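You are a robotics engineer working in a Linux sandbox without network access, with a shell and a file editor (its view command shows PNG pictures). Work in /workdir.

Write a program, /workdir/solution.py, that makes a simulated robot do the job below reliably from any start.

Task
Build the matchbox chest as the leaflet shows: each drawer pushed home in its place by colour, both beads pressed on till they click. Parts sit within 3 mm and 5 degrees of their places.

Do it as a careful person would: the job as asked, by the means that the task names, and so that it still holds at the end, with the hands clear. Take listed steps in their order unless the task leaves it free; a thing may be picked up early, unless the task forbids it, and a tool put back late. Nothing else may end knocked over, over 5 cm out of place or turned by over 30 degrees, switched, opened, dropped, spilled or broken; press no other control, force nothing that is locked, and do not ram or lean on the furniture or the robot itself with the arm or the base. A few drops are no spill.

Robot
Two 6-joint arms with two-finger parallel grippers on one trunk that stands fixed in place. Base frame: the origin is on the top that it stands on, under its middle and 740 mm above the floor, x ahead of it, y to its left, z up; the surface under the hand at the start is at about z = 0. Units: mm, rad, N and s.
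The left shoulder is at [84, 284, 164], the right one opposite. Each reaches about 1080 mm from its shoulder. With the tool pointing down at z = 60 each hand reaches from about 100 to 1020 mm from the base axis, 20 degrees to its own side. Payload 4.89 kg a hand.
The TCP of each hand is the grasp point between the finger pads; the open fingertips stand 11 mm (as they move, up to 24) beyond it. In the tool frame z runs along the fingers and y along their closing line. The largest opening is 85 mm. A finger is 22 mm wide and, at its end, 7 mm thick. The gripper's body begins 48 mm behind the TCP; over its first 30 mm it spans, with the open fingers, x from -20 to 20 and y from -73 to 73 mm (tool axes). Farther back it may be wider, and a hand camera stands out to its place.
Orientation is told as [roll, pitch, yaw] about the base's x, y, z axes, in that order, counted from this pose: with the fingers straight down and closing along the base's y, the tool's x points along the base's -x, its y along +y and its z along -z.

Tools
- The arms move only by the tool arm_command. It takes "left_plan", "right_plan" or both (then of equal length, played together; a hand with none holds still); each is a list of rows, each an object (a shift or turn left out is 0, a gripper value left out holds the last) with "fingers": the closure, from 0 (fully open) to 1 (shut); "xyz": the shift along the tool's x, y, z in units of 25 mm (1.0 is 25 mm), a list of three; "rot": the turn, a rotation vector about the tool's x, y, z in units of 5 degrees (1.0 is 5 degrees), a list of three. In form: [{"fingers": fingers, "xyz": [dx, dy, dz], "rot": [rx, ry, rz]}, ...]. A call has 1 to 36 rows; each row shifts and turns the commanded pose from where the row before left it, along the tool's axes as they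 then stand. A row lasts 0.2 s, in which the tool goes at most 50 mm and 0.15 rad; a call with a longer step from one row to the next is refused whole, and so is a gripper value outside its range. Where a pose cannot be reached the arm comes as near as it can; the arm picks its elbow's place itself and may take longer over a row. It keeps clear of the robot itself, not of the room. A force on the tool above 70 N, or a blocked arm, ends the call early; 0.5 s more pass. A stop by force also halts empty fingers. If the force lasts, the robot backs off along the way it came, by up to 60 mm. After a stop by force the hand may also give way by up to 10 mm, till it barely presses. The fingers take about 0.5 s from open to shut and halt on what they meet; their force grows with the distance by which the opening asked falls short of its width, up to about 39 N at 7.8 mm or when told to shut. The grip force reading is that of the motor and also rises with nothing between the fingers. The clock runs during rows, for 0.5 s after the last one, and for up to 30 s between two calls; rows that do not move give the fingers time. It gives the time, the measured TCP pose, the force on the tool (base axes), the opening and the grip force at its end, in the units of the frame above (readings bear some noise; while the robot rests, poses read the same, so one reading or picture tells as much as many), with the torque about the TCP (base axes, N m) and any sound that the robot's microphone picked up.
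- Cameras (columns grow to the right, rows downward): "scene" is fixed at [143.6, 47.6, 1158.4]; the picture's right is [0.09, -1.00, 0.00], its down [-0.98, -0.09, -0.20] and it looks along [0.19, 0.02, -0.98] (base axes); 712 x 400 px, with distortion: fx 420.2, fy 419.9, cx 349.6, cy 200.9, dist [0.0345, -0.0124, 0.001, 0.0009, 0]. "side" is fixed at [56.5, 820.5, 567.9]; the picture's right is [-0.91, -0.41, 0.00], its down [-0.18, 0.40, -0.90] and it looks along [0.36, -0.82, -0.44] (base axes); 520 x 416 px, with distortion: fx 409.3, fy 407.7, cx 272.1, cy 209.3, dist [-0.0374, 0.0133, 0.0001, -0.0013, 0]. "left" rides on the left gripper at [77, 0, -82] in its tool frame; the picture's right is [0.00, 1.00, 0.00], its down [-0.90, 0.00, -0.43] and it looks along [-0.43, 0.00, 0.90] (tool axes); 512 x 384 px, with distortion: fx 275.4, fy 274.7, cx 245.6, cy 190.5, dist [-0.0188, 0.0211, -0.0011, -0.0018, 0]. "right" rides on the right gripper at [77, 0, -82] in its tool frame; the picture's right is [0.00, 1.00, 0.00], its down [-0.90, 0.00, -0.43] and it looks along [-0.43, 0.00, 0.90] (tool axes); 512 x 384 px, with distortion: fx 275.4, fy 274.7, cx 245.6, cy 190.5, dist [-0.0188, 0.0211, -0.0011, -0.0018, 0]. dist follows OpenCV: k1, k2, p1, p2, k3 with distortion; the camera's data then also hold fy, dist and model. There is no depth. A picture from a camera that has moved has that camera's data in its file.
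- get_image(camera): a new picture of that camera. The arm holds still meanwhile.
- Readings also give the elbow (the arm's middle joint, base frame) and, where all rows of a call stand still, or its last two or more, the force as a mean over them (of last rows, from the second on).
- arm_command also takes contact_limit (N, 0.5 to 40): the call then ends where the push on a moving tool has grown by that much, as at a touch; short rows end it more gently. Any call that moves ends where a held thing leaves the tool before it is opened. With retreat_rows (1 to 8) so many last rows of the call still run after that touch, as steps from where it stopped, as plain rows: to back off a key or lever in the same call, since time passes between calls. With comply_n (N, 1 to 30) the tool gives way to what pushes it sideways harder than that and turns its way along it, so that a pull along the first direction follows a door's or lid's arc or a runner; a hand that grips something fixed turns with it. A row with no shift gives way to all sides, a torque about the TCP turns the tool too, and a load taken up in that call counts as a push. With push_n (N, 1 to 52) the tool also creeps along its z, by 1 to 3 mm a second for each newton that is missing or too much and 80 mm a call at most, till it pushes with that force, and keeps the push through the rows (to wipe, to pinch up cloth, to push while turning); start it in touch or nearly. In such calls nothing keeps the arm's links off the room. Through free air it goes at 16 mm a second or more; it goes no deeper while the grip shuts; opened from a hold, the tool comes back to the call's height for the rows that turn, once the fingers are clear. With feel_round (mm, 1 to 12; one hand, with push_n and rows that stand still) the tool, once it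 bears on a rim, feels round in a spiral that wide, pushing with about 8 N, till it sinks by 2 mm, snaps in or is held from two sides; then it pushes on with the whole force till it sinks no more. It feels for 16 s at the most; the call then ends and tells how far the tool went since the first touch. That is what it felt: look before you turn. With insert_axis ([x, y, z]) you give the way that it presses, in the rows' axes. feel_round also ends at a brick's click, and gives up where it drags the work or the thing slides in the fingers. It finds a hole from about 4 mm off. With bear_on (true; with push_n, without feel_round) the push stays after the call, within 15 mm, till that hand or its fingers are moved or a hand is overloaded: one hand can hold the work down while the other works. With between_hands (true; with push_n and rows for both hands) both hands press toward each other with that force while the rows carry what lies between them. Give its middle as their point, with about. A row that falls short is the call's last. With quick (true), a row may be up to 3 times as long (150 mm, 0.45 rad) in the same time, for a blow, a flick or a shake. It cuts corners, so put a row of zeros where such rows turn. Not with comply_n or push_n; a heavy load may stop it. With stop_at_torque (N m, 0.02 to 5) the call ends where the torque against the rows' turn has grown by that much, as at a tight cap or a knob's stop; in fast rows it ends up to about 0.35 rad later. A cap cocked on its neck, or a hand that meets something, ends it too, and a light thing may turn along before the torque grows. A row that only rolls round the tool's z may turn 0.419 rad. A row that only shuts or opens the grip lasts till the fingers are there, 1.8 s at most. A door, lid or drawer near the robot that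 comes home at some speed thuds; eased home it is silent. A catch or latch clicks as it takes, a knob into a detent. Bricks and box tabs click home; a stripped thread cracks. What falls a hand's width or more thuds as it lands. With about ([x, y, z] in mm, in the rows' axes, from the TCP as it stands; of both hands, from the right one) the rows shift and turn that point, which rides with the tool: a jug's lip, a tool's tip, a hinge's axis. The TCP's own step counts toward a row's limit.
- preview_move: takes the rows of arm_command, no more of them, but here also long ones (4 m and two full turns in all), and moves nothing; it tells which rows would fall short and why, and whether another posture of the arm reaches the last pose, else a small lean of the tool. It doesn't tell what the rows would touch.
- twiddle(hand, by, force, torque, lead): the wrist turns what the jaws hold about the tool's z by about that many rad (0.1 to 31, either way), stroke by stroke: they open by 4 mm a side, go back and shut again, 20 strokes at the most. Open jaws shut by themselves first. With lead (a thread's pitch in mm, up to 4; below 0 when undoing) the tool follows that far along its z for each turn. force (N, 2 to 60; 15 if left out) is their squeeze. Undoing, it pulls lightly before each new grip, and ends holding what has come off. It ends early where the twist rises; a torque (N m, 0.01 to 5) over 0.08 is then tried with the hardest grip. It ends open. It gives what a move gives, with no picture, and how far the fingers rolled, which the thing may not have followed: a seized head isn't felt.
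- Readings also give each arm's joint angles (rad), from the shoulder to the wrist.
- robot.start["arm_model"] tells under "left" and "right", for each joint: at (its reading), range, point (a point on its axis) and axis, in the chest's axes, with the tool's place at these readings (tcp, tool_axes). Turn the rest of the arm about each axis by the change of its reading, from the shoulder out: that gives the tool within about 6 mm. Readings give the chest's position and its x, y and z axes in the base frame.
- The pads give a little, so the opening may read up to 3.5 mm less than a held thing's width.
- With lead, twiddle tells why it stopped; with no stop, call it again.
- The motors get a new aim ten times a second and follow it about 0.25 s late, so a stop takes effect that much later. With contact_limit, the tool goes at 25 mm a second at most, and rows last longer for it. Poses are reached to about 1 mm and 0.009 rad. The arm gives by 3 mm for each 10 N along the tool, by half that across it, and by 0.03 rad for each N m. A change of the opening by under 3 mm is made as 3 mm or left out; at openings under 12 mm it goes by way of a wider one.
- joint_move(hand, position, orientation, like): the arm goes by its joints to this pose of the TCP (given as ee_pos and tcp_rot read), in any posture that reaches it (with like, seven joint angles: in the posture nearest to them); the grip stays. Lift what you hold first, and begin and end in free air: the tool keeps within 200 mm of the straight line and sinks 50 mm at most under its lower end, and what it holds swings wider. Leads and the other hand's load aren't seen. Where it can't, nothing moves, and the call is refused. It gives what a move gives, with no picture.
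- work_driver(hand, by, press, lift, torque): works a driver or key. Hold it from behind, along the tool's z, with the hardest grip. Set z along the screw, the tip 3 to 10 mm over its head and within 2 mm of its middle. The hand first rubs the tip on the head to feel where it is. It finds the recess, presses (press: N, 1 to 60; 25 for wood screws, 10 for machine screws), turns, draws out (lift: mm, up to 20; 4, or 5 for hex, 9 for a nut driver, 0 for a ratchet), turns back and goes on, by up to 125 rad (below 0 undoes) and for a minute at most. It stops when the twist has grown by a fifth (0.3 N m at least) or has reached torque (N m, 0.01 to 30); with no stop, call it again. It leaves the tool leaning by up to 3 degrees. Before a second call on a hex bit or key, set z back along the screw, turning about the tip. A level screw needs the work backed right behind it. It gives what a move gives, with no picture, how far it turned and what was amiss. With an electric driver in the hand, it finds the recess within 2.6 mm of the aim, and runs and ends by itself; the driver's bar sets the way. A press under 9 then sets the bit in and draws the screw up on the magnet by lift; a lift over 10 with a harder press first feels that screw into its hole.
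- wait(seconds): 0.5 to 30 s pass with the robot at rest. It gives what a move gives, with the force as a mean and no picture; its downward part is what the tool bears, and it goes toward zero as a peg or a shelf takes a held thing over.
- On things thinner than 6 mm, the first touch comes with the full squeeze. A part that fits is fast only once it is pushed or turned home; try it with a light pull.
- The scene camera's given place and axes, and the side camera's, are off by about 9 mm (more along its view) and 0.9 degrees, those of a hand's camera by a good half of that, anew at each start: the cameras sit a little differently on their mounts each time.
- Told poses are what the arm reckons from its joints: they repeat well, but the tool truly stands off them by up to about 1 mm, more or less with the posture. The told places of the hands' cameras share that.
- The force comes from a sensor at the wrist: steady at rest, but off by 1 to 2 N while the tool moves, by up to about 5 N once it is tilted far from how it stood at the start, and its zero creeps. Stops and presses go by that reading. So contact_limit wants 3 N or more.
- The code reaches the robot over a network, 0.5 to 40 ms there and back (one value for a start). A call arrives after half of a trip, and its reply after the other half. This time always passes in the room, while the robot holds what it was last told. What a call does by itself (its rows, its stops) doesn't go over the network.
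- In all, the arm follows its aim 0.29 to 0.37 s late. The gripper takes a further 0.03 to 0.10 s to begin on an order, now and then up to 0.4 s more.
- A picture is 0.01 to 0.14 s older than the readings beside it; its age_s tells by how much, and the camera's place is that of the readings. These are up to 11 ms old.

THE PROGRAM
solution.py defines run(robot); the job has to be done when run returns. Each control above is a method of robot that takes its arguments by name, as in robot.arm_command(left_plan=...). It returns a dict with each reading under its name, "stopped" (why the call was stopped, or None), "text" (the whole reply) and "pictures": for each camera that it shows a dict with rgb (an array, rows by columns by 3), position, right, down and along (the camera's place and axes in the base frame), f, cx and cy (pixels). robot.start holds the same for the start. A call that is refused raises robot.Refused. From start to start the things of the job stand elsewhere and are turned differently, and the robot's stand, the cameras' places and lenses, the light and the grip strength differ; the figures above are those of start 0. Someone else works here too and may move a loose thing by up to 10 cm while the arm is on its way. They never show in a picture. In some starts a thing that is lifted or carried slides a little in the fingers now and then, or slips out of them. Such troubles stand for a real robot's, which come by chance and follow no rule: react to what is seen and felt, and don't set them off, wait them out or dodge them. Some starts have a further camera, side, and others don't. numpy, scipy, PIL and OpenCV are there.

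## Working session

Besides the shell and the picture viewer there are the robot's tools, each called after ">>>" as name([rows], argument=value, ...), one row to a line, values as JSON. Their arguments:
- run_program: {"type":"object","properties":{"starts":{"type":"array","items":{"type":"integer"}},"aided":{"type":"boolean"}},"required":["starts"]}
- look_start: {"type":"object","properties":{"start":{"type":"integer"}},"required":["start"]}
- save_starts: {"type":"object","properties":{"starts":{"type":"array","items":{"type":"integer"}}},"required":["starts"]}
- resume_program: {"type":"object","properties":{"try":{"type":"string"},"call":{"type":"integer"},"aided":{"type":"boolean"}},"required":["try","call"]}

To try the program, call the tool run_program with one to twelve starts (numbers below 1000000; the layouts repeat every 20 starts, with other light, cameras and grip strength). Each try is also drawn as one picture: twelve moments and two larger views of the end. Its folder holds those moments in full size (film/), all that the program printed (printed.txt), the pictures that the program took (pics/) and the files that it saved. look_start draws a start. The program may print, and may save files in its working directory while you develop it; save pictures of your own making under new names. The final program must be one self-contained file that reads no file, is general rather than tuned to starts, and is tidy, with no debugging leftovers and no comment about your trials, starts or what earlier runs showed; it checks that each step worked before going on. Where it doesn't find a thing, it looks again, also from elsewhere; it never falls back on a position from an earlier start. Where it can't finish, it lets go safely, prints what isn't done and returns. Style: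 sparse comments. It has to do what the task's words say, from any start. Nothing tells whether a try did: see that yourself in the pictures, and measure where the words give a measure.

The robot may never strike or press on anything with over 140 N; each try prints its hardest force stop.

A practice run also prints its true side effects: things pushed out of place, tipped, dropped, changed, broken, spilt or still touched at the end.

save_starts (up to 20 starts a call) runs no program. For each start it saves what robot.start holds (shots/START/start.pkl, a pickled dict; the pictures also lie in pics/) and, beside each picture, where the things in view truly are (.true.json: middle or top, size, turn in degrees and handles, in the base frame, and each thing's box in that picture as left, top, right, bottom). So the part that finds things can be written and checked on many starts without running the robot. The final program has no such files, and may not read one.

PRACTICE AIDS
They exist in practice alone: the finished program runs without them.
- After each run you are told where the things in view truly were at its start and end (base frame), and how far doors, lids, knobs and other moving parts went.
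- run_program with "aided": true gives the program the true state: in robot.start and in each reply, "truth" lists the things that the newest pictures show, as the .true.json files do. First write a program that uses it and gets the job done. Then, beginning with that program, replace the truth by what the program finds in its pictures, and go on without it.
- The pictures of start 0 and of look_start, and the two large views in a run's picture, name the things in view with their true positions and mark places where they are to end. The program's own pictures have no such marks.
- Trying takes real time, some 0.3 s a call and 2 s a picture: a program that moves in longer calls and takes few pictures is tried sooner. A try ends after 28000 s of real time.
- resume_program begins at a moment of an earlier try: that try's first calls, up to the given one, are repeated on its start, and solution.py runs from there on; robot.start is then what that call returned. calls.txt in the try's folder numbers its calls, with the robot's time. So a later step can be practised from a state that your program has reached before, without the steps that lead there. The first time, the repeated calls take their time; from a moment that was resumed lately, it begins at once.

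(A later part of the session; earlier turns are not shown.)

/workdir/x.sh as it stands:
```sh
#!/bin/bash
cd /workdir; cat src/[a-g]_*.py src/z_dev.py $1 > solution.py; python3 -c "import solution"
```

```bash
cd /workdir && cat src/e_arm.py src/z_dev.py
```

```text
# ---------------------------------------------------------------- moving

FLOORS = (60, 90, 120, 140, 165)  # heights at which a hand may travel


class Trouble(Exception):
    """A step did not go as planned."""


class Arm:
    def __init__(self, robot, side, world):
        self.robot, self.side, self.world = robot, side, world
        self.sign = 1 if side == "left" else -1
        self.camera = Camera()
        self.home = tool_pose((330, 500 * self.sign, 270), 0)
        self.held = self.hold = self.gripped = self.width = self.lost = None
        self.read(robot.start)
        self.aim = self.T  # the commanded pose, from which the rows count
        self.asked_from, self.unreached = self.T, []
        self.barred = []  # goals on the way to which the arm met something

    def read(self, reply):
        turned = Rotation.from_euler("xyz", reply[f"{self.side}_tcp_rot"]).as_matrix()
        self.T = pose(reply[f"{self.side}_ee_pos"], turned @ DOWN)
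        self.opening = reply[f"{self.side}_opening"]
        self.force = np.array(reply[f"{self.side}_ft_force"])
        if self.held:
            self.held.T = self.T @ self.hold

    def command(self, rows, **options):
        before, reply = self.T, self.robot.arm_command(**{f"{self.side}_plan": rows}, **options)
        self.read(reply)
        for row in rows:
            turned = Rotation.from_rotvec(np.multiply(row.get("rot", 0 * Z), 5), degrees=True)
            self.aim = self.aim @ pose(np.multiply(row.get("xyz", 0 * Z), 25), turned.as_matrix())
        if reply["stopped"] or not alike(self.aim, self.T, 1.5, 1):
            self.aim = self.T
        else:
            shifted, turned = 0.3 * (np.array(gap(before, self.T)) > 2)
            error = Rotation.from_rotvec(turned * turn_between(self.aim, self.T))
            self.aim = self.aim @ pose(shifted * (inv(self.aim) @ self.T)[:3, 3], error.as_matrix())
        if self.held and self.opening < self.gripped - min(3.0, self.gripped / 2):
            part = self.held
            dbg('DROP', part, self.opening)  #DEV
            self.held, self.lost, part.T = None, (part, part.middle), None
            raise Trouble(f"the {part.name} slipped out of the fingers")
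        return reply

    def fingers(self, opening):
        if abs(opening - self.opening) > 2:
            self.command([{"fingers": float(np.clip(1 - opening / 85, 0, 1))}])

    def grab(self, part, hold, width):
        """Shut on the part; tells whether something of its width is held."""
        self.fingers(width - 9)
        self.command([{}, {}])
        dbg('grab', part.name, width, self.opening)  #DEV
        if abs(self.opening - width) > min(4.5, width - 1):
            return False
        self.held, self.hold, self.gripped, self.width = part, hold, min(self.opening, width - 1), width
        return True

    def let_go(self, opening):
        self.held = None
        self.fingers(opening)

    def carries_at(self, T):
        self.hold, self.held.T = inv(self.T) @ T, T

    def picture(self):
        picture = self.robot.get_image(camera=self.side)["pictures"][self.side]
        return View(picture, self.camera, self.T, self.width + 2 if self.held else self.opening)

    def azimuth(self, T):
        wrist = (T[:3, 3] - 242 * T[:3, 2])[:2] - BASES[self.side]
        return np.degrees(np.arctan2(wrist[1], wrist[0]) + self.sign * np.arcsin(min(1, 127 / norm(wrist))))

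    def wind(self, T):
        """How far the last joint is turned at this pose."""
        x, y, _ = turn("z", self.azimuth(T))[:3, 1] @ T[:3, :3]
        return np.degrees(np.arctan2(-x, y))

    def stop(self, T):
        """Position and angles of a pose, its yaw within the range of the wrist."""
        angles, yaw = tool_angles(T), self.azimuth(T) + self.wind(T)
        angles[0] = yaw + wrap(angles[0] - yaw)
        return np.r_[T[:3, 3], angles]

    def roundabout(self, start, end):
        """Stops that have the hand do its turning away from the robot's own body."""
        stops = [np.r_[370, np.clip((start[1] + end[1]) / 2, -300, 300), stop[2:]] for stop in (start, end)]
        for stop in stops:
            azimuth = self.azimuth(tool_pose(stop[:3], *stop[3:]))
            stop[3] = np.clip(stop[3], azimuth - 150, azimuth + 150)
        return [start, *stops, end]

    def skin(self, opening=None):
        """Points on the hand and on what it holds; given an opening, on the empty hand."""
        points = hand_skin(round(self.opening if opening is None else opening))
        return np.vstack([points, apply(self.hold, self.held.shape.skin)]) if self.held and opening is None else points

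    def clearance(self, T, opening=None, without=None):
        """How far the hand, its wrist and what it holds would be from everything else at this pose."""
        things = [thing for thing in self.world.others(self.held) if thing is not without] + self.world.fixed
        elbow_axis = turn("z", self.azimuth(T))[:3, 1]
        back = np.cross(elbow_axis, T[:3, 2])
        joint = T[:3, 3] - 242 * T[:3, 2] + 100 * back / max(norm(back), 0.1)
        wrist = joint + np.outer([0, 55, 110, 165], self.sign * elbow_axis)
        hand = apply(T, self.skin(opening))
        return min(separation(hand, things + self.world.robot), hand[:, 2].min() + TOUCHY,
                   separation(wrist, things, 115) - 84, wrist[:, 2].min() - 83)

    def path(self, stops, step=40.0, angle=8.3):
        poses = []
        for a, b in zip(stops, stops[1:]):
            n = int(max(norm((b - a)[:3]) / step, abs(b - a)[3:].sum() / angle)) + 1
            poses += [tool_pose(s[:3], *s[3:]) for s in np.linspace(a, b, n + 1)[1:]]
        return poses

    def rows(self, poses):
        return [{"xyz": ((inv(A) @ B)[:3, 3] / 25).tolist(), "rot": (turn_between(A, B) / np.radians(5)).tolist()}
                for A, B in zip([self.aim] + poses, poses)]

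    def in_reach(self, stops):
        stops, coarse = [self.stop(self.aim), *stops], 1.0
        while len(self.path(stops, 60 * coarse, 20 * coarse)) > 36:
            coarse *= 1.3
        rows = self.rows(self.path(stops, 60 * coarse, 20 * coarse))
        try:
            text = self.robot.preview_move(**{f"{self.side}_plan": rows})["text"]
        except self.robot.Refused:
            return False
        if "short" in text: dbg('reach', self.side, stops[-1].round(), text[text.find('(row'):][:70])  #DEV
        return "short" not in text

    def reaches(self, *tools):
        """Can the arm, from where it is, come down to each of these poses in turn?"""
        if gap(self.asked_from, self.T)[0] > 2:
            self.asked_from, self.unreached = self.T, []
        if any(alike(tool, T, 15, 8) for tool, T in product(tools, self.unreached)):
            return False
        stops = [self.stop(shift(z=max(0, 200 - self.T[2, 3])) @ self.T)]
        for tool in tools:
            hover = tool @ shift(z=-45)
            high = self.stop(shift(z=max(0, 150 - hover[2, 3])) @ hover)
            stops += [*self.roundabout(stops[-1], high)[1:], self.stop(hover), self.stop(tool @ shift(z=3))]
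            if not self.in_reach(stops):
                self.unreached.append(tool)
                return False
            stops += [self.stop(hover), high]
        return True

    def follow(self, stops, **options):
        rows = self.rows(self.path([self.stop(self.aim), *stops])) + [{}, {}]
        for first in range(0, len(rows), 36):
            reply = self.command(rows[first:first + 36], **options)
            if reply["stopped"]:
                if "blocked" in reply["stopped"]:
                    self.barred.append(tool_pose(stops[-1][:3], *stops[-1][3:]))
                raise Trouble(f"the {self.side} arm was {reply['stopped']}")

    def courses(self, start, end, hang):
        """Courses from stop to stop, each at rising heights; what is held stays low for as long as it can."""
        def over(floor, *stops):
            return [(x, y, max(z, floor + hang), *angles) for x, y, z, *angles in stops]

        if self.held:
            yield [over(FLOORS[0], start, end)]
            for back in (15, 110):
                near = (end[0] - back, end[1] + np.clip(start[1] - end[1], -160, 160), 0, *end[3:])
                yield [over(FLOORS[0], start, near) + over(floor, near, end) for floor in FLOORS]
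        around = self.roundabout(start, end)
        upright = [start, *((*stop[:4], 0, 0) for stop in around[1:3]), end]
        for stops in ((start, end), around, upright):
            yield [over(floor, *stops) for floor in FLOORS]
            yield [over(200, *stops)]

    def routes(self, goal):
        """Ways to the goal that keep clear of all that is known."""
        start, end = self.stop(self.T), self.stop(goal)
        ends = [(T, self.clearance(T) - 1.5) for T in (self.T, goal)]
        if ends[1][1] < -1 or any(alike(goal, T, 25, 15) for T in self.barred):
            return

        @lru_cache(None)
        def clear(*leg):
            return all(self.clearance(T) > min(10, *(margin + 0.1 * norm((T - E)[:2, 3]) for E, margin in ends))
                       for T in self.path(np.array(leg), 15, 7))

        hang = max(-(self.skin() @ T[2, :3]).min() for T in (self.T, goal))
        for winding in [0] if abs(end - start)[3] < 120 else [0, -360 * np.sign(end - start)[3]]:
            wound = end + (0, 0, 0, winding, 0, 0)
            for course in self.courses(start, wound, hang):
                ways = ([tuple(start), *stops, tuple(wound)] for stops in course)
                yield from islice((np.array(way[1:]) for way in ways if all(map(clear, way, way[1:]))), 1)

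    def go(self, goal):
        """Travel to the goal; False, with nothing moved, where there is no way."""
        for stops in self.routes(goal):
            if self.in_reach(stops):
                self.follow(stops)
                return True
        return False

    def travel(self, goal):
        if not self.go(goal):
            raise Trouble(f"the {self.side} arm finds no way to {goal[:3, 3].round()}")

    def move(self, goal, **options):
        """A short way in a straight line."""
        start, end = self.stop(self.aim), self.stop(goal)
        end[3] = start[3] + wrap(end[3] - start[3])
        self.follow([end], **options)

    def settle(self, goal, way):
        """Come to the goal along the way, once more if the hand stands off that line."""
        for _ in range(4):
            self.move(shift(*-4 * way) @ goal, contact_limit=7)
            self.move(goal, contact_limit=7)
            if norm(np.cross((self.T - goal)[:3, 3], way)) < 0.6 and gap(self.T, goal)[1] < 0.55:
                break
        dbg('settle', _, (self.T - goal)[:3, 3].round(1), round(gap(self.T, goal)[1], 2))  #DEV

    def feel(self, way, limit):
        """Shift by way, till the push has grown by limit; tells whether it did."""
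        n = int(norm(way) / 4) + 1
        reply = self.command([{"xyz": (way @ self.aim[:3, :3] / n / 25).tolist()}] * n + [{}, {}], contact_limit=limit)
        return bool(reply["stopped"])

    def push(self, way, idle, least=0.9):
        """Shift by way; tells whether the hand then bears against something, however light."""
        if self.feel(way, 4):
            return True
        self.command([{}] * 4)
        dbg('push', way.round(1), (self.force - idle).round(1))  #DEV
        return (idle - self.force) @ way > least * norm(way)

    def idle_force(self):
        self.command([{}] * 4)
        return self.force

    def unload(self):
        """Lower what is held till it bears on something, and let go."""
        if self.held:
            any(self.feel(-100 * Z, 5) for _ in range(4))
            self.let_go(85)
            self.move(self.T @ shift(z=-50))

    def park(self):
        if gap(self.T, self.home)[0] > 20 and not self.go(self.home):
            self.move(shift(z=max(0, 260 - self.T[2, 3])) @ self.T)
            self.read(self.robot.joint_move(hand=self.side, position=self.home[:3, 3].tolist(), orientation=[0, 0, 0],
                                            like=list(self.robot.start[f"{self.side}_joint angles"])))
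            self.aim = self.T


import pickle, traceback, time, os
DEV = dict(log=[], calls=0, truth={}, b=None, t=0, lines=[])
def dbg(*a):
    out = []
    for x in a:
        if isinstance(x, Part):
            if x.T is None: x = f'{x.name} None'
            else:
                c = apply(x.T, (x.shape.corners.min(0) + x.shape.corners.max(0)) / 2)
                x = f"{x.name} {c.round(1)} y{wrap(heading(x.T) - 90):.0f} t{np.degrees(np.arccos(np.clip(x.T[2, 2], -1, 1))):.0f}"
        out.append(str(x).replace('np.float64', '').replace('\n', ' / '))
    DEV['lines'].append(f"[{DEV['calls']} {DEV['t']:.0f}s p{len(DEV['log'])}] " + ' '.join(out))
class Spy:
    def __init__(s, r): s.r = r; s.start = r.start; s.Refused = r.Refused
    def __getattr__(s, name):
        def call(**k):
            o = getattr(s.r, name)(**k); DEV['calls'] += 1; DEV['t'] = o.get('time_s', DEV['t'])
            for l in o['text'].split('\n'):
                if l.startswith('heard'): dbg('HEARD', l[:120])
            if o.get('stopped') and 'as much as was asked' not in o['stopped']: dbg('STOPPED', o['stopped'][:160])
            if name == 'get_image':
                b = DEV['b']; arm = [a for a in b.arms if a.side == k['camera']][0]
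                p = dict(o['pictures'][arm.side]); p['rgb'] = cv2.imencode('.webp', p['rgb'], [cv2.IMWRITE_WEBP_QUALITY, 101])[1]
                DEV['log'].append(dict(pic=p, cam=arm.side, T=arm.T, opening=arm.width + 2 if arm.held else arm.opening, held=b.world.loose.index(arm.held) if arm.held else None,
                    parts=[(None if q.T is None else q.T.copy(), q.placed) for q in [b.world.plinth] + b.world.loose], truth=o.get('truth'), call=DEV['calls']))
            return o
        return call
RESUME = None
def checkpoint(b, seat):
    DEV['step'] = DEV.get('step', -1) + 1
    if RESUME and DEV['step'] < RESUME['step']: return True
    dbg('=====', DEV['step'], seat.name); w = b.world
    DEV.setdefault('checks', {})[DEV['step']] = dict(step=DEV['step'], call=DEV['calls'], cams=[(a.camera.correction, a.camera.cast) for a in b.arms], board=w.board, cloud=w.cloud,
        parts=[(q.T, q.placed, q.tumbled) for q in [w.plinth] + w.loose], seats=[w.loose.index(s.part) if s.part else None for s in b.seats])
_survey = Builder.survey
def _resume(b):
    if not RESUME: return _survey(b)
    w = b.world
    for a, (c, k) in zip(b.arms, RESUME['cams']): a.camera.correction, a.camera.cast = c, k
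    w.plinth.T = RESUME['board']; w.lay_out(RESUME['cloud'])
    for q, x in zip([w.plinth] + w.loose, RESUME['parts']): q.T, q.placed, q.tumbled = x
    for s, i in zip(b.seats, RESUME['seats']): s.part, s.done = None if i is None else w.loose[i], i is not None
    b.arm = max(b.arms, key=lambda a: gap(a.T, a.home)[0])
Builder.survey = _resume
_init = Builder.__init__
def _new(s, r): _init(s, r); DEV['b'] = s
Builder.__init__ = _new
_run = run
def run(robot):
    t0 = time.process_time()
    try: _run(Spy(robot))
    except Exception: dbg('CRASH', traceback.format_exc()[-900:]); print(DEV['lines'][-1][-200:])
    dbg('cpu', round(time.process_time() - t0))
    open('dbg.txt', 'w').write('\n'.join(DEV['lines']) + '\n')
    pickle.dump(DEV.get('checks'), open('checks.pkl', 'wb'))
    pickle.dump(dict(log=DEV['log'], cams={a.side: (a.camera.correction, a.camera.cast) for a in DEV['b'].arms}), open('log.pkl', 'wb'))
```

```bash
cd /workdir && sed -n 1,380p src/g_task.py
```

```text
# ---------------------------------------------------------------- the job

SPOT_YAWS = (0, 30, -30, 60, -60, 90, -90, 135, -135, 180)
HANDOVERS = [shift(x, 0, z) @ turn("z", yaw) for x, z in ((370, 215), (430, 260)) for yaw in (0, 20, -20, 35, -35)]
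HOME, NEARLY_HOME = 1.6, 2.8  # how far short a part may be seen to sit; the second if more pushing doesn't help
PLAIN = {STOREY: 0.6, TOP: 0.6, DRAWER: 0.35, BEAD: 0.35, CREST: 0.2}  # least share of the edges that show close by
LENS = np.array([77.0, 0, -82])
SURVEY = (  # x, y, z, yaw, lean, roll of the right hand
    (338, 200, 320, 0, -20, 0), (338, -50, 320, 0, -20, 0), (298, 50, 272, -80, -15, 0), (366, 18, 185, -85, 5, 0),
    (385, -83, 190, -40, -20, 0), (291, -30, 170, 0, 22, 0), (340, -99, 175, 0, 0, 20), (339, 59, 175, 0, 0, -20),
    (385, -57, 190, 40, -20, 0), (362, -97, 185, 80, 5, 0), (327, 100, 270, 70, -15, 0), (318, 230, 230, 0, 0, 0),
)


def aimed(eye, target, yaw):
    """Tool pose that has the camera at eye and the target just under the fingertips in its picture."""
    d = (target - eye) @ turn("z", yaw)[:3, :3] / norm(target - eye)
    T = tool_pose((0, 0, 0), yaw, np.degrees(np.arcsin(d[0])) - 18, np.degrees(np.arctan2(d[1], -d[2])))
    T[:3, 3] = eye - apply(T, LENS)
    return T


class Builder:
    def __init__(self, robot):
        self.robot = robot
        self.world = World()
        self.left, self.right = self.arms = [Arm(robot, side, self.world) for side in ("left", "right")]
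        self.arm, self.inspected, self.searches, self.shoves = self.right, None, 0, []
        world = self.world
        base = SimpleNamespace(part=world.plinth)
        storeys = [Seat(f"storey {k + 1}", world.storeys, base, shift(z=12 + 27 * k)) for k in range(3)]
        top = Seat("top", [world.top], base, shift(z=93))
        beads = [Seat(f"{side} bead", world.beads, base, shift(0, y, 102))
                 for side, y in (("left", POST_Y), ("right", -POST_Y))]
        drawers = [Seat(f"{colour} drawer of {storey.name}", [d for d in world.drawers if d.colour == colour],
                        storey, shift(-0.8, y, 2.5))
                   for storey, row in zip(storeys, LEAFLET_ROWS) for colour, y in zip(row, (BAY_Y, -BAY_Y))]
        self.seats = [*storeys, top, *beads, Seat("crest", [world.crest], top, shift(18, 0, 1)), *drawers]

    def partner(self, arm):
        return self.left if arm is self.right else self.right

    def use(self, arm):
        self.partner(arm).park()
        self.arm = arm
        return arm

    def nearest(self, point):
        """Both arms, the one on the point's side first."""
        return self.arms if point[1] > self.world.board[1, 3] + 60 else self.arms[::-1]

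    # ---- looking

    def tour(self, arm):
        self.use(arm).fingers(85)
        views = []
        for x, y, z, yaw, lean, roll in SURVEY:
            if arm.go(tool_pose((x, arm.sign * (y + 90) - 90, z), arm.sign * yaw, lean, arm.sign * roll)):
                views.append(arm.picture())
        return views

    def survey(self):
        world = self.world
        for arm in self.arms:
            arm.move(shift(min(0, 380 - arm.T[0, 3])) @ arm.T)
        views, cloud = [], []
        for arm in (self.right, self.left):
            views.append(self.tour(arm))
            cloud.append(calibrate(arm.camera, views[-1]))
            dbg('cal', arm.side, arm.camera.correction[:3, 3].round(1), len(cloud[-1]))  #DEV
        views = views[0] + views[1]
        if not world.find(world.plinth, views) and not world.find(world.plinth, self.tour(self.right)):
            raise Trouble("the plinth is not to be seen")
        world.lay_out(np.vstack(cloud))
        views += self.scan(apply(world.board, [(0, 370, 0), (0, -370, 0)]), (180, 90, -90))
        for part in world.loose:
            world.find(part, views)
            dbg('found', part)  #DEV
        for part in world.loose:
            if part.T is None:
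                self.search(part)

    def look(self, arm, target, azimuth, elevation, distance):
        """A picture of the target from that side, if the hand can get there."""
        eye = target + distance * turn("yz", (-elevation, azimuth))[:3, 0]
        before = arm.T

        def effort(T):
            yaw, lean, roll = tool_angles(T)
            return np.hypot(lean, roll) + 0.12 * abs(wrap(yaw - tool_angles(before)[0]))

        poses = sorted((aimed(eye, target, yaw) for yaw in range(0, 360, 30)), key=effort)
        for T in [T for T in poses if abs(arm.wind(T)) < 150 and T[2, 3] < 350 and arm.clearance(T) > 15][:3]:
            if arm.go(T):
                view = arm.picture()
                if T[0, 3] < 120:  # beside the trunk there is no room to turn
                    arm.go(before)
                return view
        return None

    def scan(self, places, azimuths):
        views = []
        for place in places:
            arm = self.use(self.nearest(place)[0])
            arm.fingers(85)
            views += [self.look(arm, place, azimuth, 66, 320) for azimuth in azimuths]
        return [view for view in views if view]

    def search(self, part, near=None):
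        """Find a part anew: about where it was, then everywhere, each time from other sides."""
        world, part.T = self.world, None
        azimuths = np.array([180, 90, 0, -90]) + 25 * self.searches
        self.searches += 1
        areas = [apply(world.board, [(-50, y, 0) for y in (340, 130, -130, -340)])]
        if near is not None:
            areas.insert(0, [np.array([np.clip(near[0], 200, 440), near[1], 20])])
        for places in areas:
            views = self.scan(places, azimuths)
            for tumbled in {part.tumbled, True}:
                if world.find(part, views, tumbled):
                    part.tumbled = tumbled
                    return True
        return False

    def strays(self, views):
        """Loose parts that should show in the views and don't."""
        lost = []
        for part in self.world.others():
            others = self.world.others(part)
            near = [v for v in views if not part.placed and norm(v.eye[:3, 3] - part.middle) < 300
                    and len(visible_edges(part, part.T, v, others)[0]) > (20 if part.shape is BEAD else 50)]
            if near and fit(part, part.T, near, others, (3, 1.5), (2, 2, 2, 3, 3, 3))[1] < 0.25:
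                lost.append(part)
        return lost

    def examine(self, arm, part):
        """Look at a part closely from several sides, to know just how it lies; False if it is gone."""
        world, shape = self.world, part.shape
        elevation, distance = {BEAD: (52, 150), STOREY: (50, 220), TOP: (62, 220)}.get(shape, (60, 190))
        facing = np.degrees(np.arctan2(part.T[1, 0], part.T[0, 0])) if shape is not BEAD else 0
        unsure = part.tumbled and shape in (DRAWER, STOREY, TOP)
        elevation -= 10 * unsure
        self.use(arm).fingers(85)
        views = []
        for azimuth in facing + np.array([180, 0, 90, -90]):
            looks = (self.look(arm, part.middle, azimuth + aside, elevation + higher, distance + 4 * higher)
                     for aside, higher in ((0, 0), (25, 0), (-25, 0), (0, 14)))
            views += islice(filter(None, looks), 1)
            plain = shape is CREST or abs(evidence(part, part.T, views, world.others(part))) > 0.25
            if len(views) > 1 and plain and not unsure:
                break
        if not views:
            raise Trouble(f"the {part.name} can't be looked at")
        up = "xyz"[np.argmax(abs(part.T[2, :3]))] if shape is DRAWER else "z"
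        turns = [turn(up, angle) for angle in range(0, 360, {DRAWER: 90, STOREY: 180, TOP: 180}.get(shape, 360))]
        if unsure:
            turns += [turned @ turn("x", 180) for turned in turns]
        score, T = world.best_of(part, [part.turned(by) for by in turns], views)
        found = score > 0.4
        if found:
            part.T = T
            if unsure and part.grain is not None:
                dbg('grain', [round(grain(part, T, views, world.others(part)) @ part.grain, 2) for T in (part.T, part.turned(turn("x", 180)))])  #DEV
                part.T = right_face_up(part, views, world.others(part))
        dbg('examined', part, round(score, 2), len(views))  #DEV
        lost = [other for other in self.strays(views) if other is not part] + ([] if found else [part])
        self.recover(lost)
        return not lost

    def recover(self, lost):
        places = [part.middle for part in lost]
        for part in lost:
            dbg('lost', part)  #DEV
            part.T = None
        for part, place in zip(lost, places):
            self.search(part, place)
            dbg('found again', part)  #DEV

    def inspect(self, arm, seat, tool=None):
        """Pictures of a seat from both sides, best with the hand turned as it will work there."""
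        tool = tool_pose((0, 0, 0), *seat.fitting.view) if tool is None else tool
        target = apply(seat.home, {STOREY: 20 * Z, DRAWER: -27 * X}.get(seat.pool[0].shape, 0 * Z))
        self.use(arm).fingers(85)
        views = []
        for side in (-70, 70, 0):
            for distance in (150, 180, 210, 250):
                T = pose((0, 0, 0), tool[:3, :3])
                T[:3, 3] = target - apply(T, LENS + distance * np.array([-0.33, 0, 0.94]) + side * distance / 180 * Y)
                if arm.clearance(T) > 15 and arm.go(T):
                    views.append(arm.picture())
                    break
        self.inspected = arm, tool, seat, views
        return views

    def refit(self, views, seat, level=True):
        """Fit the chest as a whole, then the part that bears the seat, which has some play."""
        world, support = self.world, seat.support.part

        def carry(moved, T):
            moved.T = T
            for other in self.seats:
                if other.part and other.part is not moved:
                    other.part.T = other.home

        carry(world.plinth, world.plinth.T)
        T, share = fit(world.plinth, world.plinth.T, views, world.others(), (3, 1.5, 1), (2, 2, 1, 0.01, 0.01, 1),
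                       riders=world.stack()[1:])
        dbg('chest', T[:3, 3].round(2), round(heading(T), 2), round(share, 2))  #DEV
        if share > 0.25:
            carry(world.plinth, shift(*T[:3, 3]) @ turn("z", heading(T)))
            T, share = fit(support, support.T, views, world.others(), (1.5, 1), (0.15, 0.15, 0.01, 0.01, 0.01, 0.1))
            dbg('support', (T - support.T)[:3, 3].round(2), round(heading(T), 2), round(share, 2))  #DEV
            if level:
                T[2, 3] += BOARD_TOP - world.plinth.T[2, 3]
                world.plinth.T[2, 3] = BOARD_TOP
                carry(support, T)

    def sighting(self, seat, part, views):
        """The pose on or by its way in at which the part is seen best; None if it isn't seen there."""
        way, others = seat.fitting.way, self.world.others(part)
        probe, give = part, [*np.where(way, 10, 1), 2, 2, 2]
        if part.shape is DRAWER:
            probe, give = Part("knob", KNOB, None, seat.home), (10, 0.3, 0.3, 0.01, 0.01, 0.01)
        seen, best = None, seat.fitting.share
        for short in np.arange(0, seat.entry, 7):
            T, share = fit(probe, seat.short_of_home(short), views, others, (4, 2, 1), give)
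            if short == 0 or share > best: dbg('verify', part.name, short, (inv(seat.home) @ T)[:3, 3].round(2), round(gap(T, seat.home)[1], 1), round(share, 2))  #DEV
            if share > best and apply(inv(seat.home), T[:3, 3]) @ way < 4:
                seen, best = T, share + 0.05
        return seen

    # ---- planning

    def takes(self, arm, part):
        """Grips, the best first, with which the hand fits round the part as it lies."""
        options = []
        for spin, grip in product(range(0, 180, 30) if part.shape is BEAD else (0,), GRIPS[part.shape]):
            start = part.T @ turn("z", spin)
            tool = start @ grip.tool
            lean = np.degrees(np.arccos(np.clip(-tool[2, 2], -1, 1)))
            if lean < 55 and abs(tool[2, 1]) < 0.45 and abs(arm.wind(tool)) < 168:
                cost = grip.cost + max(0, lean - 25) / 5 + abs(arm.wind(tool)) / 300
                options += [(cost + k, Take(start, grip, min(85, grip.width + spare)))
                            for k, spare in enumerate((14, 8))]
        for _, take in sorted(options, key=lambda option: option[0]):
            tool = take.start @ take.grip.tool
            if (not any(alike(tool, miss, 4, 20) for miss in part.misses)
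                    and all(arm.clearance(tool @ shift(z=-back), take.opening) > 2.4 for back in (0, 12, 28, 45))
                    and arm.clearance(tool, take.grip.width, part) > 1.8):
                yield take

    def can_let_go(self, arm, part, tool, width):
        return abs(arm.wind(tool)) < 168 and all(arm.clearance(tool @ shift(z=-back), width + spare, part) > 2.2
                                                 for back, spare in ((0, 0), (0, 9), (45, 9)))

    def release(self, arm, part, seat, tool, width):
        """How far short of home the hand has to let go; None if it can't put the part in."""
        for short in seat.fitting.releases:
            T = seat.short_of_home(short) @ tool
            if T[2, 2] < 0.05 and self.can_let_go(arm, part, T, width):
                return short
        return None

    def blockers(self, seat):
        """Loose parts that lie where the hand and its part have to pass on their way in."""
        shape = seat.pool[0].shape
        grip = GRIPS[shape][0]
        points = np.vstack([apply(grip.tool, hand_skin(round(grip.width + 9))), shape.skin])
        shorts = np.linspace(seat.fitting.releases[0], seat.entry + 20, 8)
        swept = np.vstack([apply(seat.short_of_home(short), points) for short in shorts])
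        return [part for part in self.world.others() if not part.placed and separation(swept, [part], 5) < 4]

    def direct(self, arm, part, seat):
        """Plans to take the part straight to its seat."""
        for take in self.takes(arm, part):
            grip = take.grip

            def awkwardness(spin):
                yaw = tool_angles(seat.home @ spin @ grip.tool)[0]
                return abs(yaw + 60 * arm.sign * (grip.tool[2, 2] > -0.6)) - 10 * spin[0, 0]

            for spin in sorted((turn("z", angle) for angle in seat.fitting.spins), key=awkwardness):
                short = self.release(arm, part, seat, spin @ grip.tool, grip.width)
                if short is not None:
                    first, last = (seat.short_of_home(way) @ spin @ grip.tool for way in (seat.entry + 14, short))
                    if arm.clearance(first, grip.width, part) > 2.2 and arm.reaches(take.start @ grip.tool, last):
                        yield Plan(arm, take, spin, None)

    def spots(self, arm, part, tipped):
        """Poses in which the part may be put down: on the board, in easy reach, away from all else."""
        world, radius = self.world, norm(apply(tipped, part.shape.corners - part.shape.middle)[:, :2], axis=1).max()
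        grid = product(range(-125, 71, 10), [y for y in range(-350, 351, 10) if abs(y) > 110 + radius], (0,))
        places = apply(world.board, list(grid))[:, :2]
        own, other = (norm(places - BASES[a.side], axis=1) for a in (arm, self.partner(arm)))
        away = norm(places - part.middle[:2], axis=1)
        things = np.vstack([apply(t.T, t.shape.skin[::3])[:, :2] for t in (*world.others(part), world.stand)])
        room = KDTree(things).query(places)[0] - radius
        free = (places[:, 0] > 260) & (own > 300) & (other > 440) & (room > 10) & ((away > 50) | bool(arm.held))
        poses = []
        while free.any() and len(poses) < 3 * len(SPOT_YAWS):
            place = places[free][np.argmax((np.minimum(room, 80) - 0.08 * away)[free])]
            poses += [world.rest(part.shape, place, turn("z", yaw) @ tipped) for yaw in SPOT_YAWS]
            free &= norm(places - place, axis=1) > 80
        return poses

    def can_put_down(self, arm, part, tool, width):
        return tool[2, 2] < -0.57 and abs(tool[2, 1]) < 0.2 and self.can_let_go(arm, part, tool, width)

    def staged(self, arm, part, tipped):
        """Plans to put the part down in the open, where it is better to take."""
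        spots = self.spots(arm, part, tipped)
        for take in self.takes(arm, part):
            for spot in spots:
                first, last = take.start @ take.grip.tool, spot @ take.grip.tool
                if self.can_put_down(arm, part, last, take.grip.width) and arm.reaches(first, last):
                    yield Plan(arm, take, None, spot)

    def plans(self, part, seat):
        """Plans for the part, the best first; with no seat, only to move it out of the way."""
        arms = self.nearest(part.middle)
        for arm in (*arms, arms[0]) if seat else ():
            yield from self.direct(self.use(arm), part, seat)
        for tipped, arm in product(part.shape.lies, arms):
            if tipped[2, 2] > part.T[2, 2] - 0.4:
                yield from self.staged(self.use(arm), part, tipped)
        if part.shape is BEAD and part.T[2, 2] < 0.5:
            part.T = shift(*part.middle - BEAD.middle)  # it is round enough to be moved by any grip
            yield from self.plans(part, None)

    # ---- handling

    def pick(self, arm, part, take):
        """Take the part; False if it has been moved meanwhile or isn't held."""
        world, grip, part.T = self.world, take.grip, take.start
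        hover = part.T @ grip.tool @ shift(z=-45)
        self.use(arm).fingers(85 if arm.clearance(hover, 85) > 5 else take.opening)
        arm.travel(hover)
        view = arm.picture()
        turning = np.multiply((0.5, 0.5, 2), 0.3 if part.shape is BEAD else 1)
        T, share = fit(part, part.T, [view], world.others(part), (5, 2, 1), (1.5, 1.5, 0.7, *turning))
        dbg('hover', part.name, (T - part.T)[:3, 3].round(2), np.round(gap(T, part.T), 2), round(share, 2))  #DEV
        there = share > PLAIN[part.shape] and gap(T, part.T)[0] < 4
        lost = [other for other in self.strays([view]) if other is not part] + ([] if there else [part])
        if lost:
            self.recover(lost)
            return False
        if part.shape in (STOREY, TOP) and not part.tumbled:
            part.grain = grain(part, T, [view], world.others(part))
        if T[2, 2] > 0.999 and abs(T[2, 3] - BOARD_TOP) < 1.5 and part.shape is not CREST:
            T = shift(*T[:2, 3], BOARD_TOP) @ turn("z", heading(T))
        part.T = T
        tool = T @ grip.tool
        arm.fingers(take.opening)
        arm.move(tool @ shift(z=-30))
        arm.feel(tool[:3, 3] - arm.aim[:3, 3], 5)
        miss = apply(inv(arm.T), tool[:3, 3])
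        dbg('down', miss.round(2), arm.force)  #DEV
        if norm(miss) < 2.5 and arm.grab(part, shift(miss[0], 0, miss[2]) @ inv(grip.tool), grip.width):
            part.misses = []
            lifts = shift(z=35) @ arm.T, arm.T @ shift(z=-100)  # straight up, or out from under something
            arm.move(max(lifts, key=lambda T: min(5, arm.clearance(T), arm.clearance(shift(z=45) @ T))))
            dbg('lift', (arm.T - tool)[:3, 3].round())  #DEV
            return True
        dbg('not gripped', arm.opening)  #DEV
        part.misses.append(tool)
        arm.fingers(take.opening)
        arm.move(arm.T @ shift(z=-50))
        return False

    def shove(self, part):
        """With the shut fingertips, lay flat a part that stands on edge, or push one into the open."""
        world, points = self.world, apply(part.T, part.shape.skin)
        low, high = points[:, 2].min(), points[:, 2].max()
        things = [thing for thing in world.others(part) + world.fixed + world.robot
                  if apply(thing.T, thing.shape.corners)[:, 2].max() > low + 4]

        def room(way):
            gaps = [min(solid.distance(apply(inv(thing.T), points + far * way)).min()
```

```bash
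cd /workdir && sed -n 380,705p src/g_task.py
```

```text
            gaps = [min(solid.distance(apply(inv(thing.T), points + far * way)).min()
                        for thing in things for solid in thing.shape.solids) for far in (0, 12, 25, 45)]
            return gaps[-1] - 100 * (min(gaps) < min(0, gaps[0]) - 2)

        face = part.T[:3, 0 if part.shape is CREST else 2]
        if part.shape is not BEAD and abs(face[2]) < 0.3 and part.T[2, 2] < 0.9:
            ways = np.outer((-1, 1), face * (1, 1, 0))
            aims = [(*(points[points[:, 2] > high - 15] - part.middle).mean(0)[:2], high - 10)]
        elif part.shape is BEAD and high < BOARD_TOP + 10 and separation(points, [world.leaflet]) < 25:
            ways = [np.sign(part.middle - world.leaflet.middle) * Y]  # along the gap between board and leaflet
            aims = [(x, 0, BOARD_TOP + z) for z in (0.2, 1.4) for x in (3, 1, -1, -6)]
        else:
            ways, aims = sorted(RING, key=room, reverse=True), [(low + 3) * Z]
        for arm, way, aim in product(self.nearest(part.middle), [way for way in ways if room(way) > -20], aims):
            line = part.middle * (1, 1, 0) + aim - np.outer(range(10, 120, 2), way)
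            behind = next(point for point in line if norm((points - point)[:, :2], axis=1).min() > 18)
            self.use(arm).fingers(0)
            for lean, yaw in product((0, -6, 20, -20), ALL_ROUND[::3]):
                tool = tool_pose(behind, yaw, lean) @ shift(-11 * np.sign(lean), 0, -tip_length(0))
                if (not any(alike(tool, tried, 4, 10) for tried in self.shoves) and arm.clearance(tool, 0) > 2.4
                        and all(arm.clearance(shift(*far * way) @ tool, 0, part) > 2.4 for far in (25, 50))
                        and arm.reaches(tool) and arm.go(shift(z=30) @ tool)):
                    self.shoves.append(tool)
                    if not arm.feel(-30 * Z, 4):
                        arm.feel(50 * way, 8)
                        arm.move(shift(*-5 * way) @ arm.T)
                    arm.move(shift(z=45) @ arm.T)
                    dbg('shoved', part, way.round(1), yaw, lean, aim)  #DEV
                    return self.recover([part])
        raise Trouble(f"the {part.name} is out of reach")

    def look_in_hand(self, arm):
        """See whether the part has slid down between the fingers or turned; False if it isn't made out there."""
        part, view = arm.held, arm.picture()
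        closing = abs(arm.hold[1, :3]) > 0.7
        give = np.r_[np.where(closing, 0.3, 3), np.where(closing, 3, 0.2)]
        seen, best = part.T, fit(part, part.T, [view], (), (1, 1), (0.4, 0.4, 0.4, 0.1, 0.1, 0.1))[1]
        dbg('in hand nominal', part.name, round(best, 2))  #DEV
        for swivel, reach in ((0, 2), (0, 5), (0, 10), (12, 10), (-12, 10), (24, 10), (-24, 10)):
            guess = arm.T @ shift(z=10) @ turn("y", swivel) @ shift(z=-10) @ arm.hold
            T, share = fit(part, guess, [view], (), np.geomspace(reach, 1, 4), give)
            if share > best + 0.13 and (apply(T, part.shape.middle) - part.middle)[2] < 2.5:
                d = inv(part.T) @ T  #DEV
                dbg('in hand SLID', part.name, swivel, reach, (apply(d, part.shape.middle) - part.shape.middle).round(2), np.degrees(turn_between(np.eye(4), d)).round(2), round(share, 2))  #DEV
                seen, best = T, share
        arm.carries_at(seen)
        return best > 0.75 * PLAIN[part.shape]

    def touch_rim(self, arm, seat, spin):
        """Feel how low a small part hangs in the fingers, by setting it on the rim beside its hole."""
        part = arm.held
        above = seat.short_of_home(seat.rim + 13) @ spin @ shift(*seat.fitting.beside)
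        arm.move(above @ inv(arm.hold), contact_limit=7)
        if arm.feel(-17 * Z, 3):
            sunk = (part.T - seat.short_of_home(seat.rim))[2, 3]
            dbg('rim', part.name, round(sunk, 2), arm.force)  #DEV
            if abs(sunk) > 1.5:
                arm.carries_at(shift(z=-sunk) @ part.T)
        arm.move(shift(z=9) @ arm.T)

    def withdraw(self, arm):
        arm.let_go(min(85, arm.opening + 10))
        arm.move(arm.T @ shift(z=-45))

    def put_down(self, arm, spot):
        arm.travel(shift(z=22) @ spot @ inv(arm.hold))
        if FITTINGS[arm.held.shape].beside is None:
            self.look_in_hand(arm)
            arm.move(shift(z=15) @ spot @ inv(arm.hold), contact_limit=7)
        arm.feel((spot[2, 3] - arm.held.T[2, 3] - 2.5) * Z, 4)
        self.withdraw(arm)

    def set_aside(self, arm):
        """Put down what the hand holds, upright if it can be."""
        part = arm.held
        for spot in (spot for tipped in part.shape.lies for spot in self.spots(arm, part, tipped)):
            tool = shift(z=2) @ spot @ inv(arm.hold)
            if self.can_put_down(arm, part, tool, arm.width) and arm.reaches(tool) and arm.go(shift(z=20) @ tool):
                return self.put_down(arm, spot)
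        arm.unload()

    def hand_over(self, giver):
        """Pass a crest that was lifted lying flat to the other hand, which takes it by its faces."""
        part, taker = giver.held, self.partner(giver)
        up, ahead = (np.array([0, -giver.sign, z]) / np.sqrt(2) for z in (1, -1))
        ahead *= np.sign(giver.hold[2, 0])
        offered = pose(R=np.c_[ahead, np.cross(up, ahead), up]) @ inv(giver.hold)
        choices = [grip for grip in GRIPS[CREST] if grip.tool[2, 2] < -0.99]
        taker.fingers(25)
        for place in HANDOVERS:
            if abs(giver.wind(place @ offered)) < 168 and giver.go(place @ offered):
                grip = min(choices, key=lambda grip: abs(taker.wind(part.T @ grip.tool)))
                tool = part.T @ grip.tool
                if taker.go(tool @ shift(z=-50)):
                    break
        else:
            raise Trouble(f"the hands can't meet to pass the {part.name}")
        taker.move(tool, contact_limit=5)
        if not taker.grab(part, inv(grip.tool), grip.width):
            self.withdraw(taker)
            taker.park()
            raise Trouble(f"the other hand didn't get hold of the {part.name}")
        self.arm = taker
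        self.withdraw(giver)
        giver.park()

    def insert(self, arm, part, seat, spin):
        """Bring the held part to its seat and slide it in as far as the fingers allow."""
        fitting, entry, home = seat.fitting, seat.entry, seat.home @ spin
        way, across = seat.home[:3, :3] @ fitting.way, np.cross(fitting.way, Y)
        arm.travel(shift(*-way * (entry + 14)) @ home @ inv(arm.hold))
        for nudge in NUDGES:
            if nudge == (0, 0):
                if fitting.beside is not None:
                    self.touch_rim(arm, seat, spin)
                elif not self.look_in_hand(arm):
                    raise Trouble(f"the {part.name} doesn't sit in the fingers as it should")
            short = self.release(arm, part, seat, spin @ inv(arm.hold), arm.width)
            short = fitting.releases[-1] if short is None else short
            aside = np.multiply(nudge, fitting.steps) @ (across, Y) + 1.5 * Z * (part.shape is DRAWER)
            arm.settle(shift(*aside - way * entry) @ home @ inv(arm.hold), way)
            if part.shape is DRAWER:
                idle = arm.idle_force()
                if not arm.push(way * 8, idle):
                    arm.feel(way * (entry - short - 8), 4)
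            else:
                arm.feel(way * (entry - short + 1.5), 7)
            left = (home - part.T)[:3, 3] @ way
            dbg('insert', part.name, nudge, 'left', round(left, 2), 'short', short, (part.T - home)[:3, 3].round(2), arm.force)  #DEV
            if left < min(short + fitting.slack, seat.rim - 2.5):
                return True
            arm.move(shift(*-way * (entry + 4 - left)) @ arm.T)
        return False

    def press(self, arm, seat, part, forces):
        """Press a part down with the shut fingertips; tells whether it clicked."""
        top = (-12, 0, 9) if part.shape is TOP else part.shape.corners[:, 2].max() * Z
        pressed = tool_pose(apply(seat.home, top) + tip_length(0) * Z, 0)
        high = (part.T - seat.home)[2, 3] + 25
        arm.travel(shift(z=high) @ pressed)
        arm.fingers(0)
        arm.feel(-(high + 3) * Z, 6)
        dbg('touch', (arm.T - pressed)[2, 3], arm.force)  #DEV
        clicked, entered = False, (arm.T - pressed)[2, 3] < seat.rim - 3
        for force in forces if entered else ():
            heard = arm.command([{}] * 6, push_n=force)["text"]
            dbg('press', force, (arm.T - pressed)[2, 3], arm.force)  #DEV
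            clicked = "snap" in heard or "click" in heard
            if clicked:
                break
        arm.move(shift(z=35) @ arm.T)
        return clicked

    def push_drawer(self, arm, seat, part):
        """Push the knob with the shut fingers, bit by bit; tells whether the drawer came to bear."""
        way = seat.home[:3, 0]
        pushing = seat.home @ tool_pose((-37.3, 0, 10), 0, 10) @ shift(11, 0, 5 - tip_length(0))
        out = (seat.home - part.T)[:3, 3] @ way
        arm.travel(shift(*-way * (out + 18) + 30 * Z) @ pushing)
        arm.fingers(0)
        arm.move(shift(*-way * (out + 8)) @ pushing, contact_limit=7)
        idle = arm.idle_force()
        stops = (*range(int(out) // 10 * 10, 0, -10), 3, 1, 0, -1, -2, -3)
        bears = any(arm.push(way * ((pushing - arm.aim)[:3, 3] @ way - stop), idle, 1.8 if stop > 1 else 0.9)
                    for stop in stops)
        dbg('pushed', (arm.T - pushing)[:3, 3].round(2), arm.force, bears)  #DEV
        arm.feel(-way * 15, 10)
        return bears

    def check(self, arm, seat, part, lean=0):
        """Look how far the part is from home; None if it isn't in the seat."""
        seat.part, part.placed, part.T = part, True, seat.home
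        views = self.inspect(arm, seat, tool_pose((0, 0, 0), *np.add(seat.fitting.view, (0, lean))))
        self.refit(views, seat, level=False)
        seen = self.sighting(seat, part, views)
        short = seat.shortfall(seen)
        if short is None:
            seat.vacate(None if part.shape is DRAWER else seen)
        else:
            part.T = seat.short_of_home(short)
        return short

    def finish(self, arm, seat):
        """Drive the part in the seat home and look that it is."""
        part = seat.part
        for attempt in range(6):
            felt = True
            if part.shape is DRAWER:
                felt = self.push_drawer(arm, seat, part)
            elif part.shape is BEAD:
                felt = self.press(arm, seat, part, (25, 38, 50))
            elif attempt:
                self.press(arm, seat, part, (6 + 3 * attempt,))
            short = self.check(arm, seat, part)
            if part.shape is DRAWER and seat.part and short > NEARLY_HOME and not felt:
                seat.vacate()
            if not seat.part:
                arm.lost = (part, seat.home[:3, 3]) if part.T is None else None
                raise Trouble(f"the {part.name} is not in its seat")
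            if short < (HOME if attempt < 3 else NEARLY_HOME) and (felt or attempt):
                seat.done = True
                return
        raise Trouble(f"the {part.name} doesn't go home")

    def retrieve(self, arm, seat):
        """Find the part that got away; it may have fallen into its seat."""
        (part, near), arm.lost = arm.lost, None
        part.tumbled = True
        arm.move(arm.T @ shift(z=-30))
        if part in seat.pool and norm((near - seat.home[:3, 3])[:2]) < 110:
            self.check(arm, seat, part, lean=10)
        if part.T is None:
            self.search(part, near)
        dbg('found again', part)  #DEV

    def install(self, part, seat):
        """One go at putting the part in the seat; with no seat, at moving it out of the way."""
        part.tries += 1
        if part.T is None and not self.search(part):
            raise Trouble(f"a {part.name} is not to be seen")
        if not self.examine(self.nearest(part.middle)[0], part):
            return
        plan = len(part.misses) < 3 and next(self.plans(part, seat), None)
        if not plan:
            part.misses = []
            return self.shove(part)
        arm, take, spin, spot = plan
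        if spot is not None:
            dbg('staging', part.name, arm.side, tool_angles(take.start @ take.grip.tool).round(), tool_angles(spot @ take.grip.tool).round(), spot[:3, 3].round(), spot[2, 2].round(1))  #DEV
            if self.pick(arm, part, take):
                self.hand_over(arm) if part.shape is CREST and spot[2, 2] < 0.5 else self.put_down(arm, spot)
            return
        tool = seat.home @ spin @ take.grip.tool
        dbg('plan', arm.side, 'cost', round(take.grip.cost, 1), take.opening, tool_angles(take.start @ take.grip.tool).round(), tool_angles(tool).round())  #DEV
        last = self.inspected
        fresh = last and last[0] is arm and gap(last[1], tool)[1] < 25 and gap(last[2].home, seat.home)[0] < 60
        self.refit(last[3] if fresh else self.inspect(arm, seat, tool), seat)
        if not self.pick(arm, part, take):
            return
        self.inspected = None
        if not self.insert(arm, part, seat, spin):
            raise Trouble(f"the {part.name} doesn't go in")
        self.withdraw(arm)
        seat.part, part.placed = part, True

    def effort(self, part):
        take = part.T is not None and next(self.takes(self.nearest(part.middle)[0], part), None)
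        if not take:
            return 10 * part.tries + 30
        buried = separation(apply(shift(z=10) @ part.T, part.shape.skin), self.world.others(part)) < 0
        return 10 * part.tries + take.grip.cost + 50 * buried

    def step(self, seat):
        """Do the next thing that the seat needs."""
        if self.arm.held:
            self.set_aside(self.arm)
        elif self.arm.lost:
            self.retrieve(self.arm, seat)
        elif seat.part:
            self.finish(self.arm, seat)
        else:
            blockers = self.blockers(seat)
            part = min(blockers or [part for part in seat.pool if not part.placed], key=self.effort)
            self.install(part, seat if part in seat.pool and len(blockers) < 2 else None)

    def fill(self, seat):
        troubles = Counter()
        for _ in range(24):
            if seat.done or not self.arm.held and max(troubles.values(), default=0) > 3:
                break
            try:
                self.step(seat)
            except (Trouble, self.robot.Refused) as trouble:
                dbg('TROUBLE', trouble)  #DEV
                if not troubles[str(trouble)]:
                    print(f"{seat.name}: {trouble}")
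                troubles[str(trouble)] += 1

    def review(self):
        """Look the whole chest over for what has come loose."""
        middle = self.seats[-3]
        views = self.inspect(self.right, middle, tool_pose((0, 0, 0), 0, 30))
        self.refit(views, middle, level=False)
        for seat in self.seats[4:]:
            if seat.done:
                short = seat.shortfall(self.sighting(seat, seat.part, views))
                if short is None or short > HOME:
                    short = self.check(self.right, seat, seat.part)
                seat.done = short is not None and short < HOME

    def build(self):
        self.survey()
        for seat in self.seats:
            if checkpoint(self, seat): continue  #DEV
            self.fill(seat)
            if not seat.done and seat in self.seats[:4]:
                return
        for _ in range(3):
            dbg('===== review')  #DEV
            self.review()
            undone = [seat for seat in self.seats if not seat.done]
            for seat in undone:
                self.fill(seat)
            if not any(seat.done for seat in undone):
                break

    def leave(self):
        """Put down what is still held, and take the hands away."""
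        for arm in self.arms:
            with suppress(Trouble, self.robot.Refused):
                if arm.held:
                    self.set_aside(arm)
            for action in (arm.unload, arm.park):
                with suppress(Trouble, self.robot.Refused):
                    action()


def run(robot):
    builder = Builder(robot)
    try:
        builder.build()
    except (Trouble, robot.Refused) as trouble:
        print(trouble)
    builder.leave()
    missing = [seat.name for seat in builder.seats if not seat.done]
    print(f"Not done: {', '.join(missing)}." if missing else "The chest is built.")
```

```bash
cd /workdir && ./x.sh x/drop2.py && wc -l solution.py && cat judge.py && ls runs | tail -3
```

```text
1939 solution.py
"""digest of dev logs: events only"""
import sys,glob,re
for pat in sys.argv[1:]:
    for d in sorted(glob.glob(f'/workdir/runs/{pat}*')):
        try:L=open(d+'/dbg.txt').read().split('\n')
        except Exception:print(d,'no log');continue
        ev=[];n=0
        for l in L:
            t=l[l.find(']')+2:]
            if t.startswith('====='):step=t.split()[1]
            if t.startswith('insert'):
                n+=1
            elif not t.startswith(('settle','push ','in hand','SLID','rim','reach')):
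                if n>2:ev.append(f'{step}:ins x{n}')
                n=0
            if t.startswith(('DROP','FORCED','CRASH','lost','shoved','staging','not gripped')):ev.append(f"{step}:{re.sub(r' *[\[].*','',t)}")
            if t.startswith('TROUBLE') and 'slipped' not in t and 'dropped' not in t:ev.append(f'{step}:{t[:70]}')
            if t.startswith('STOPPED') and 'held thing' not in t:ev.append(f'{step}:{t[:90]}')
            if t.startswith('found') and 'None' in t:ev.append(t)
            if t.startswith('=====') and 'review' in t:ev.append('R')
            step=globals().get('step','s')
        print(d[-11:],L[-2][:14],'|','; '.join(ev))
038_start4
038_start8
038_start9
```

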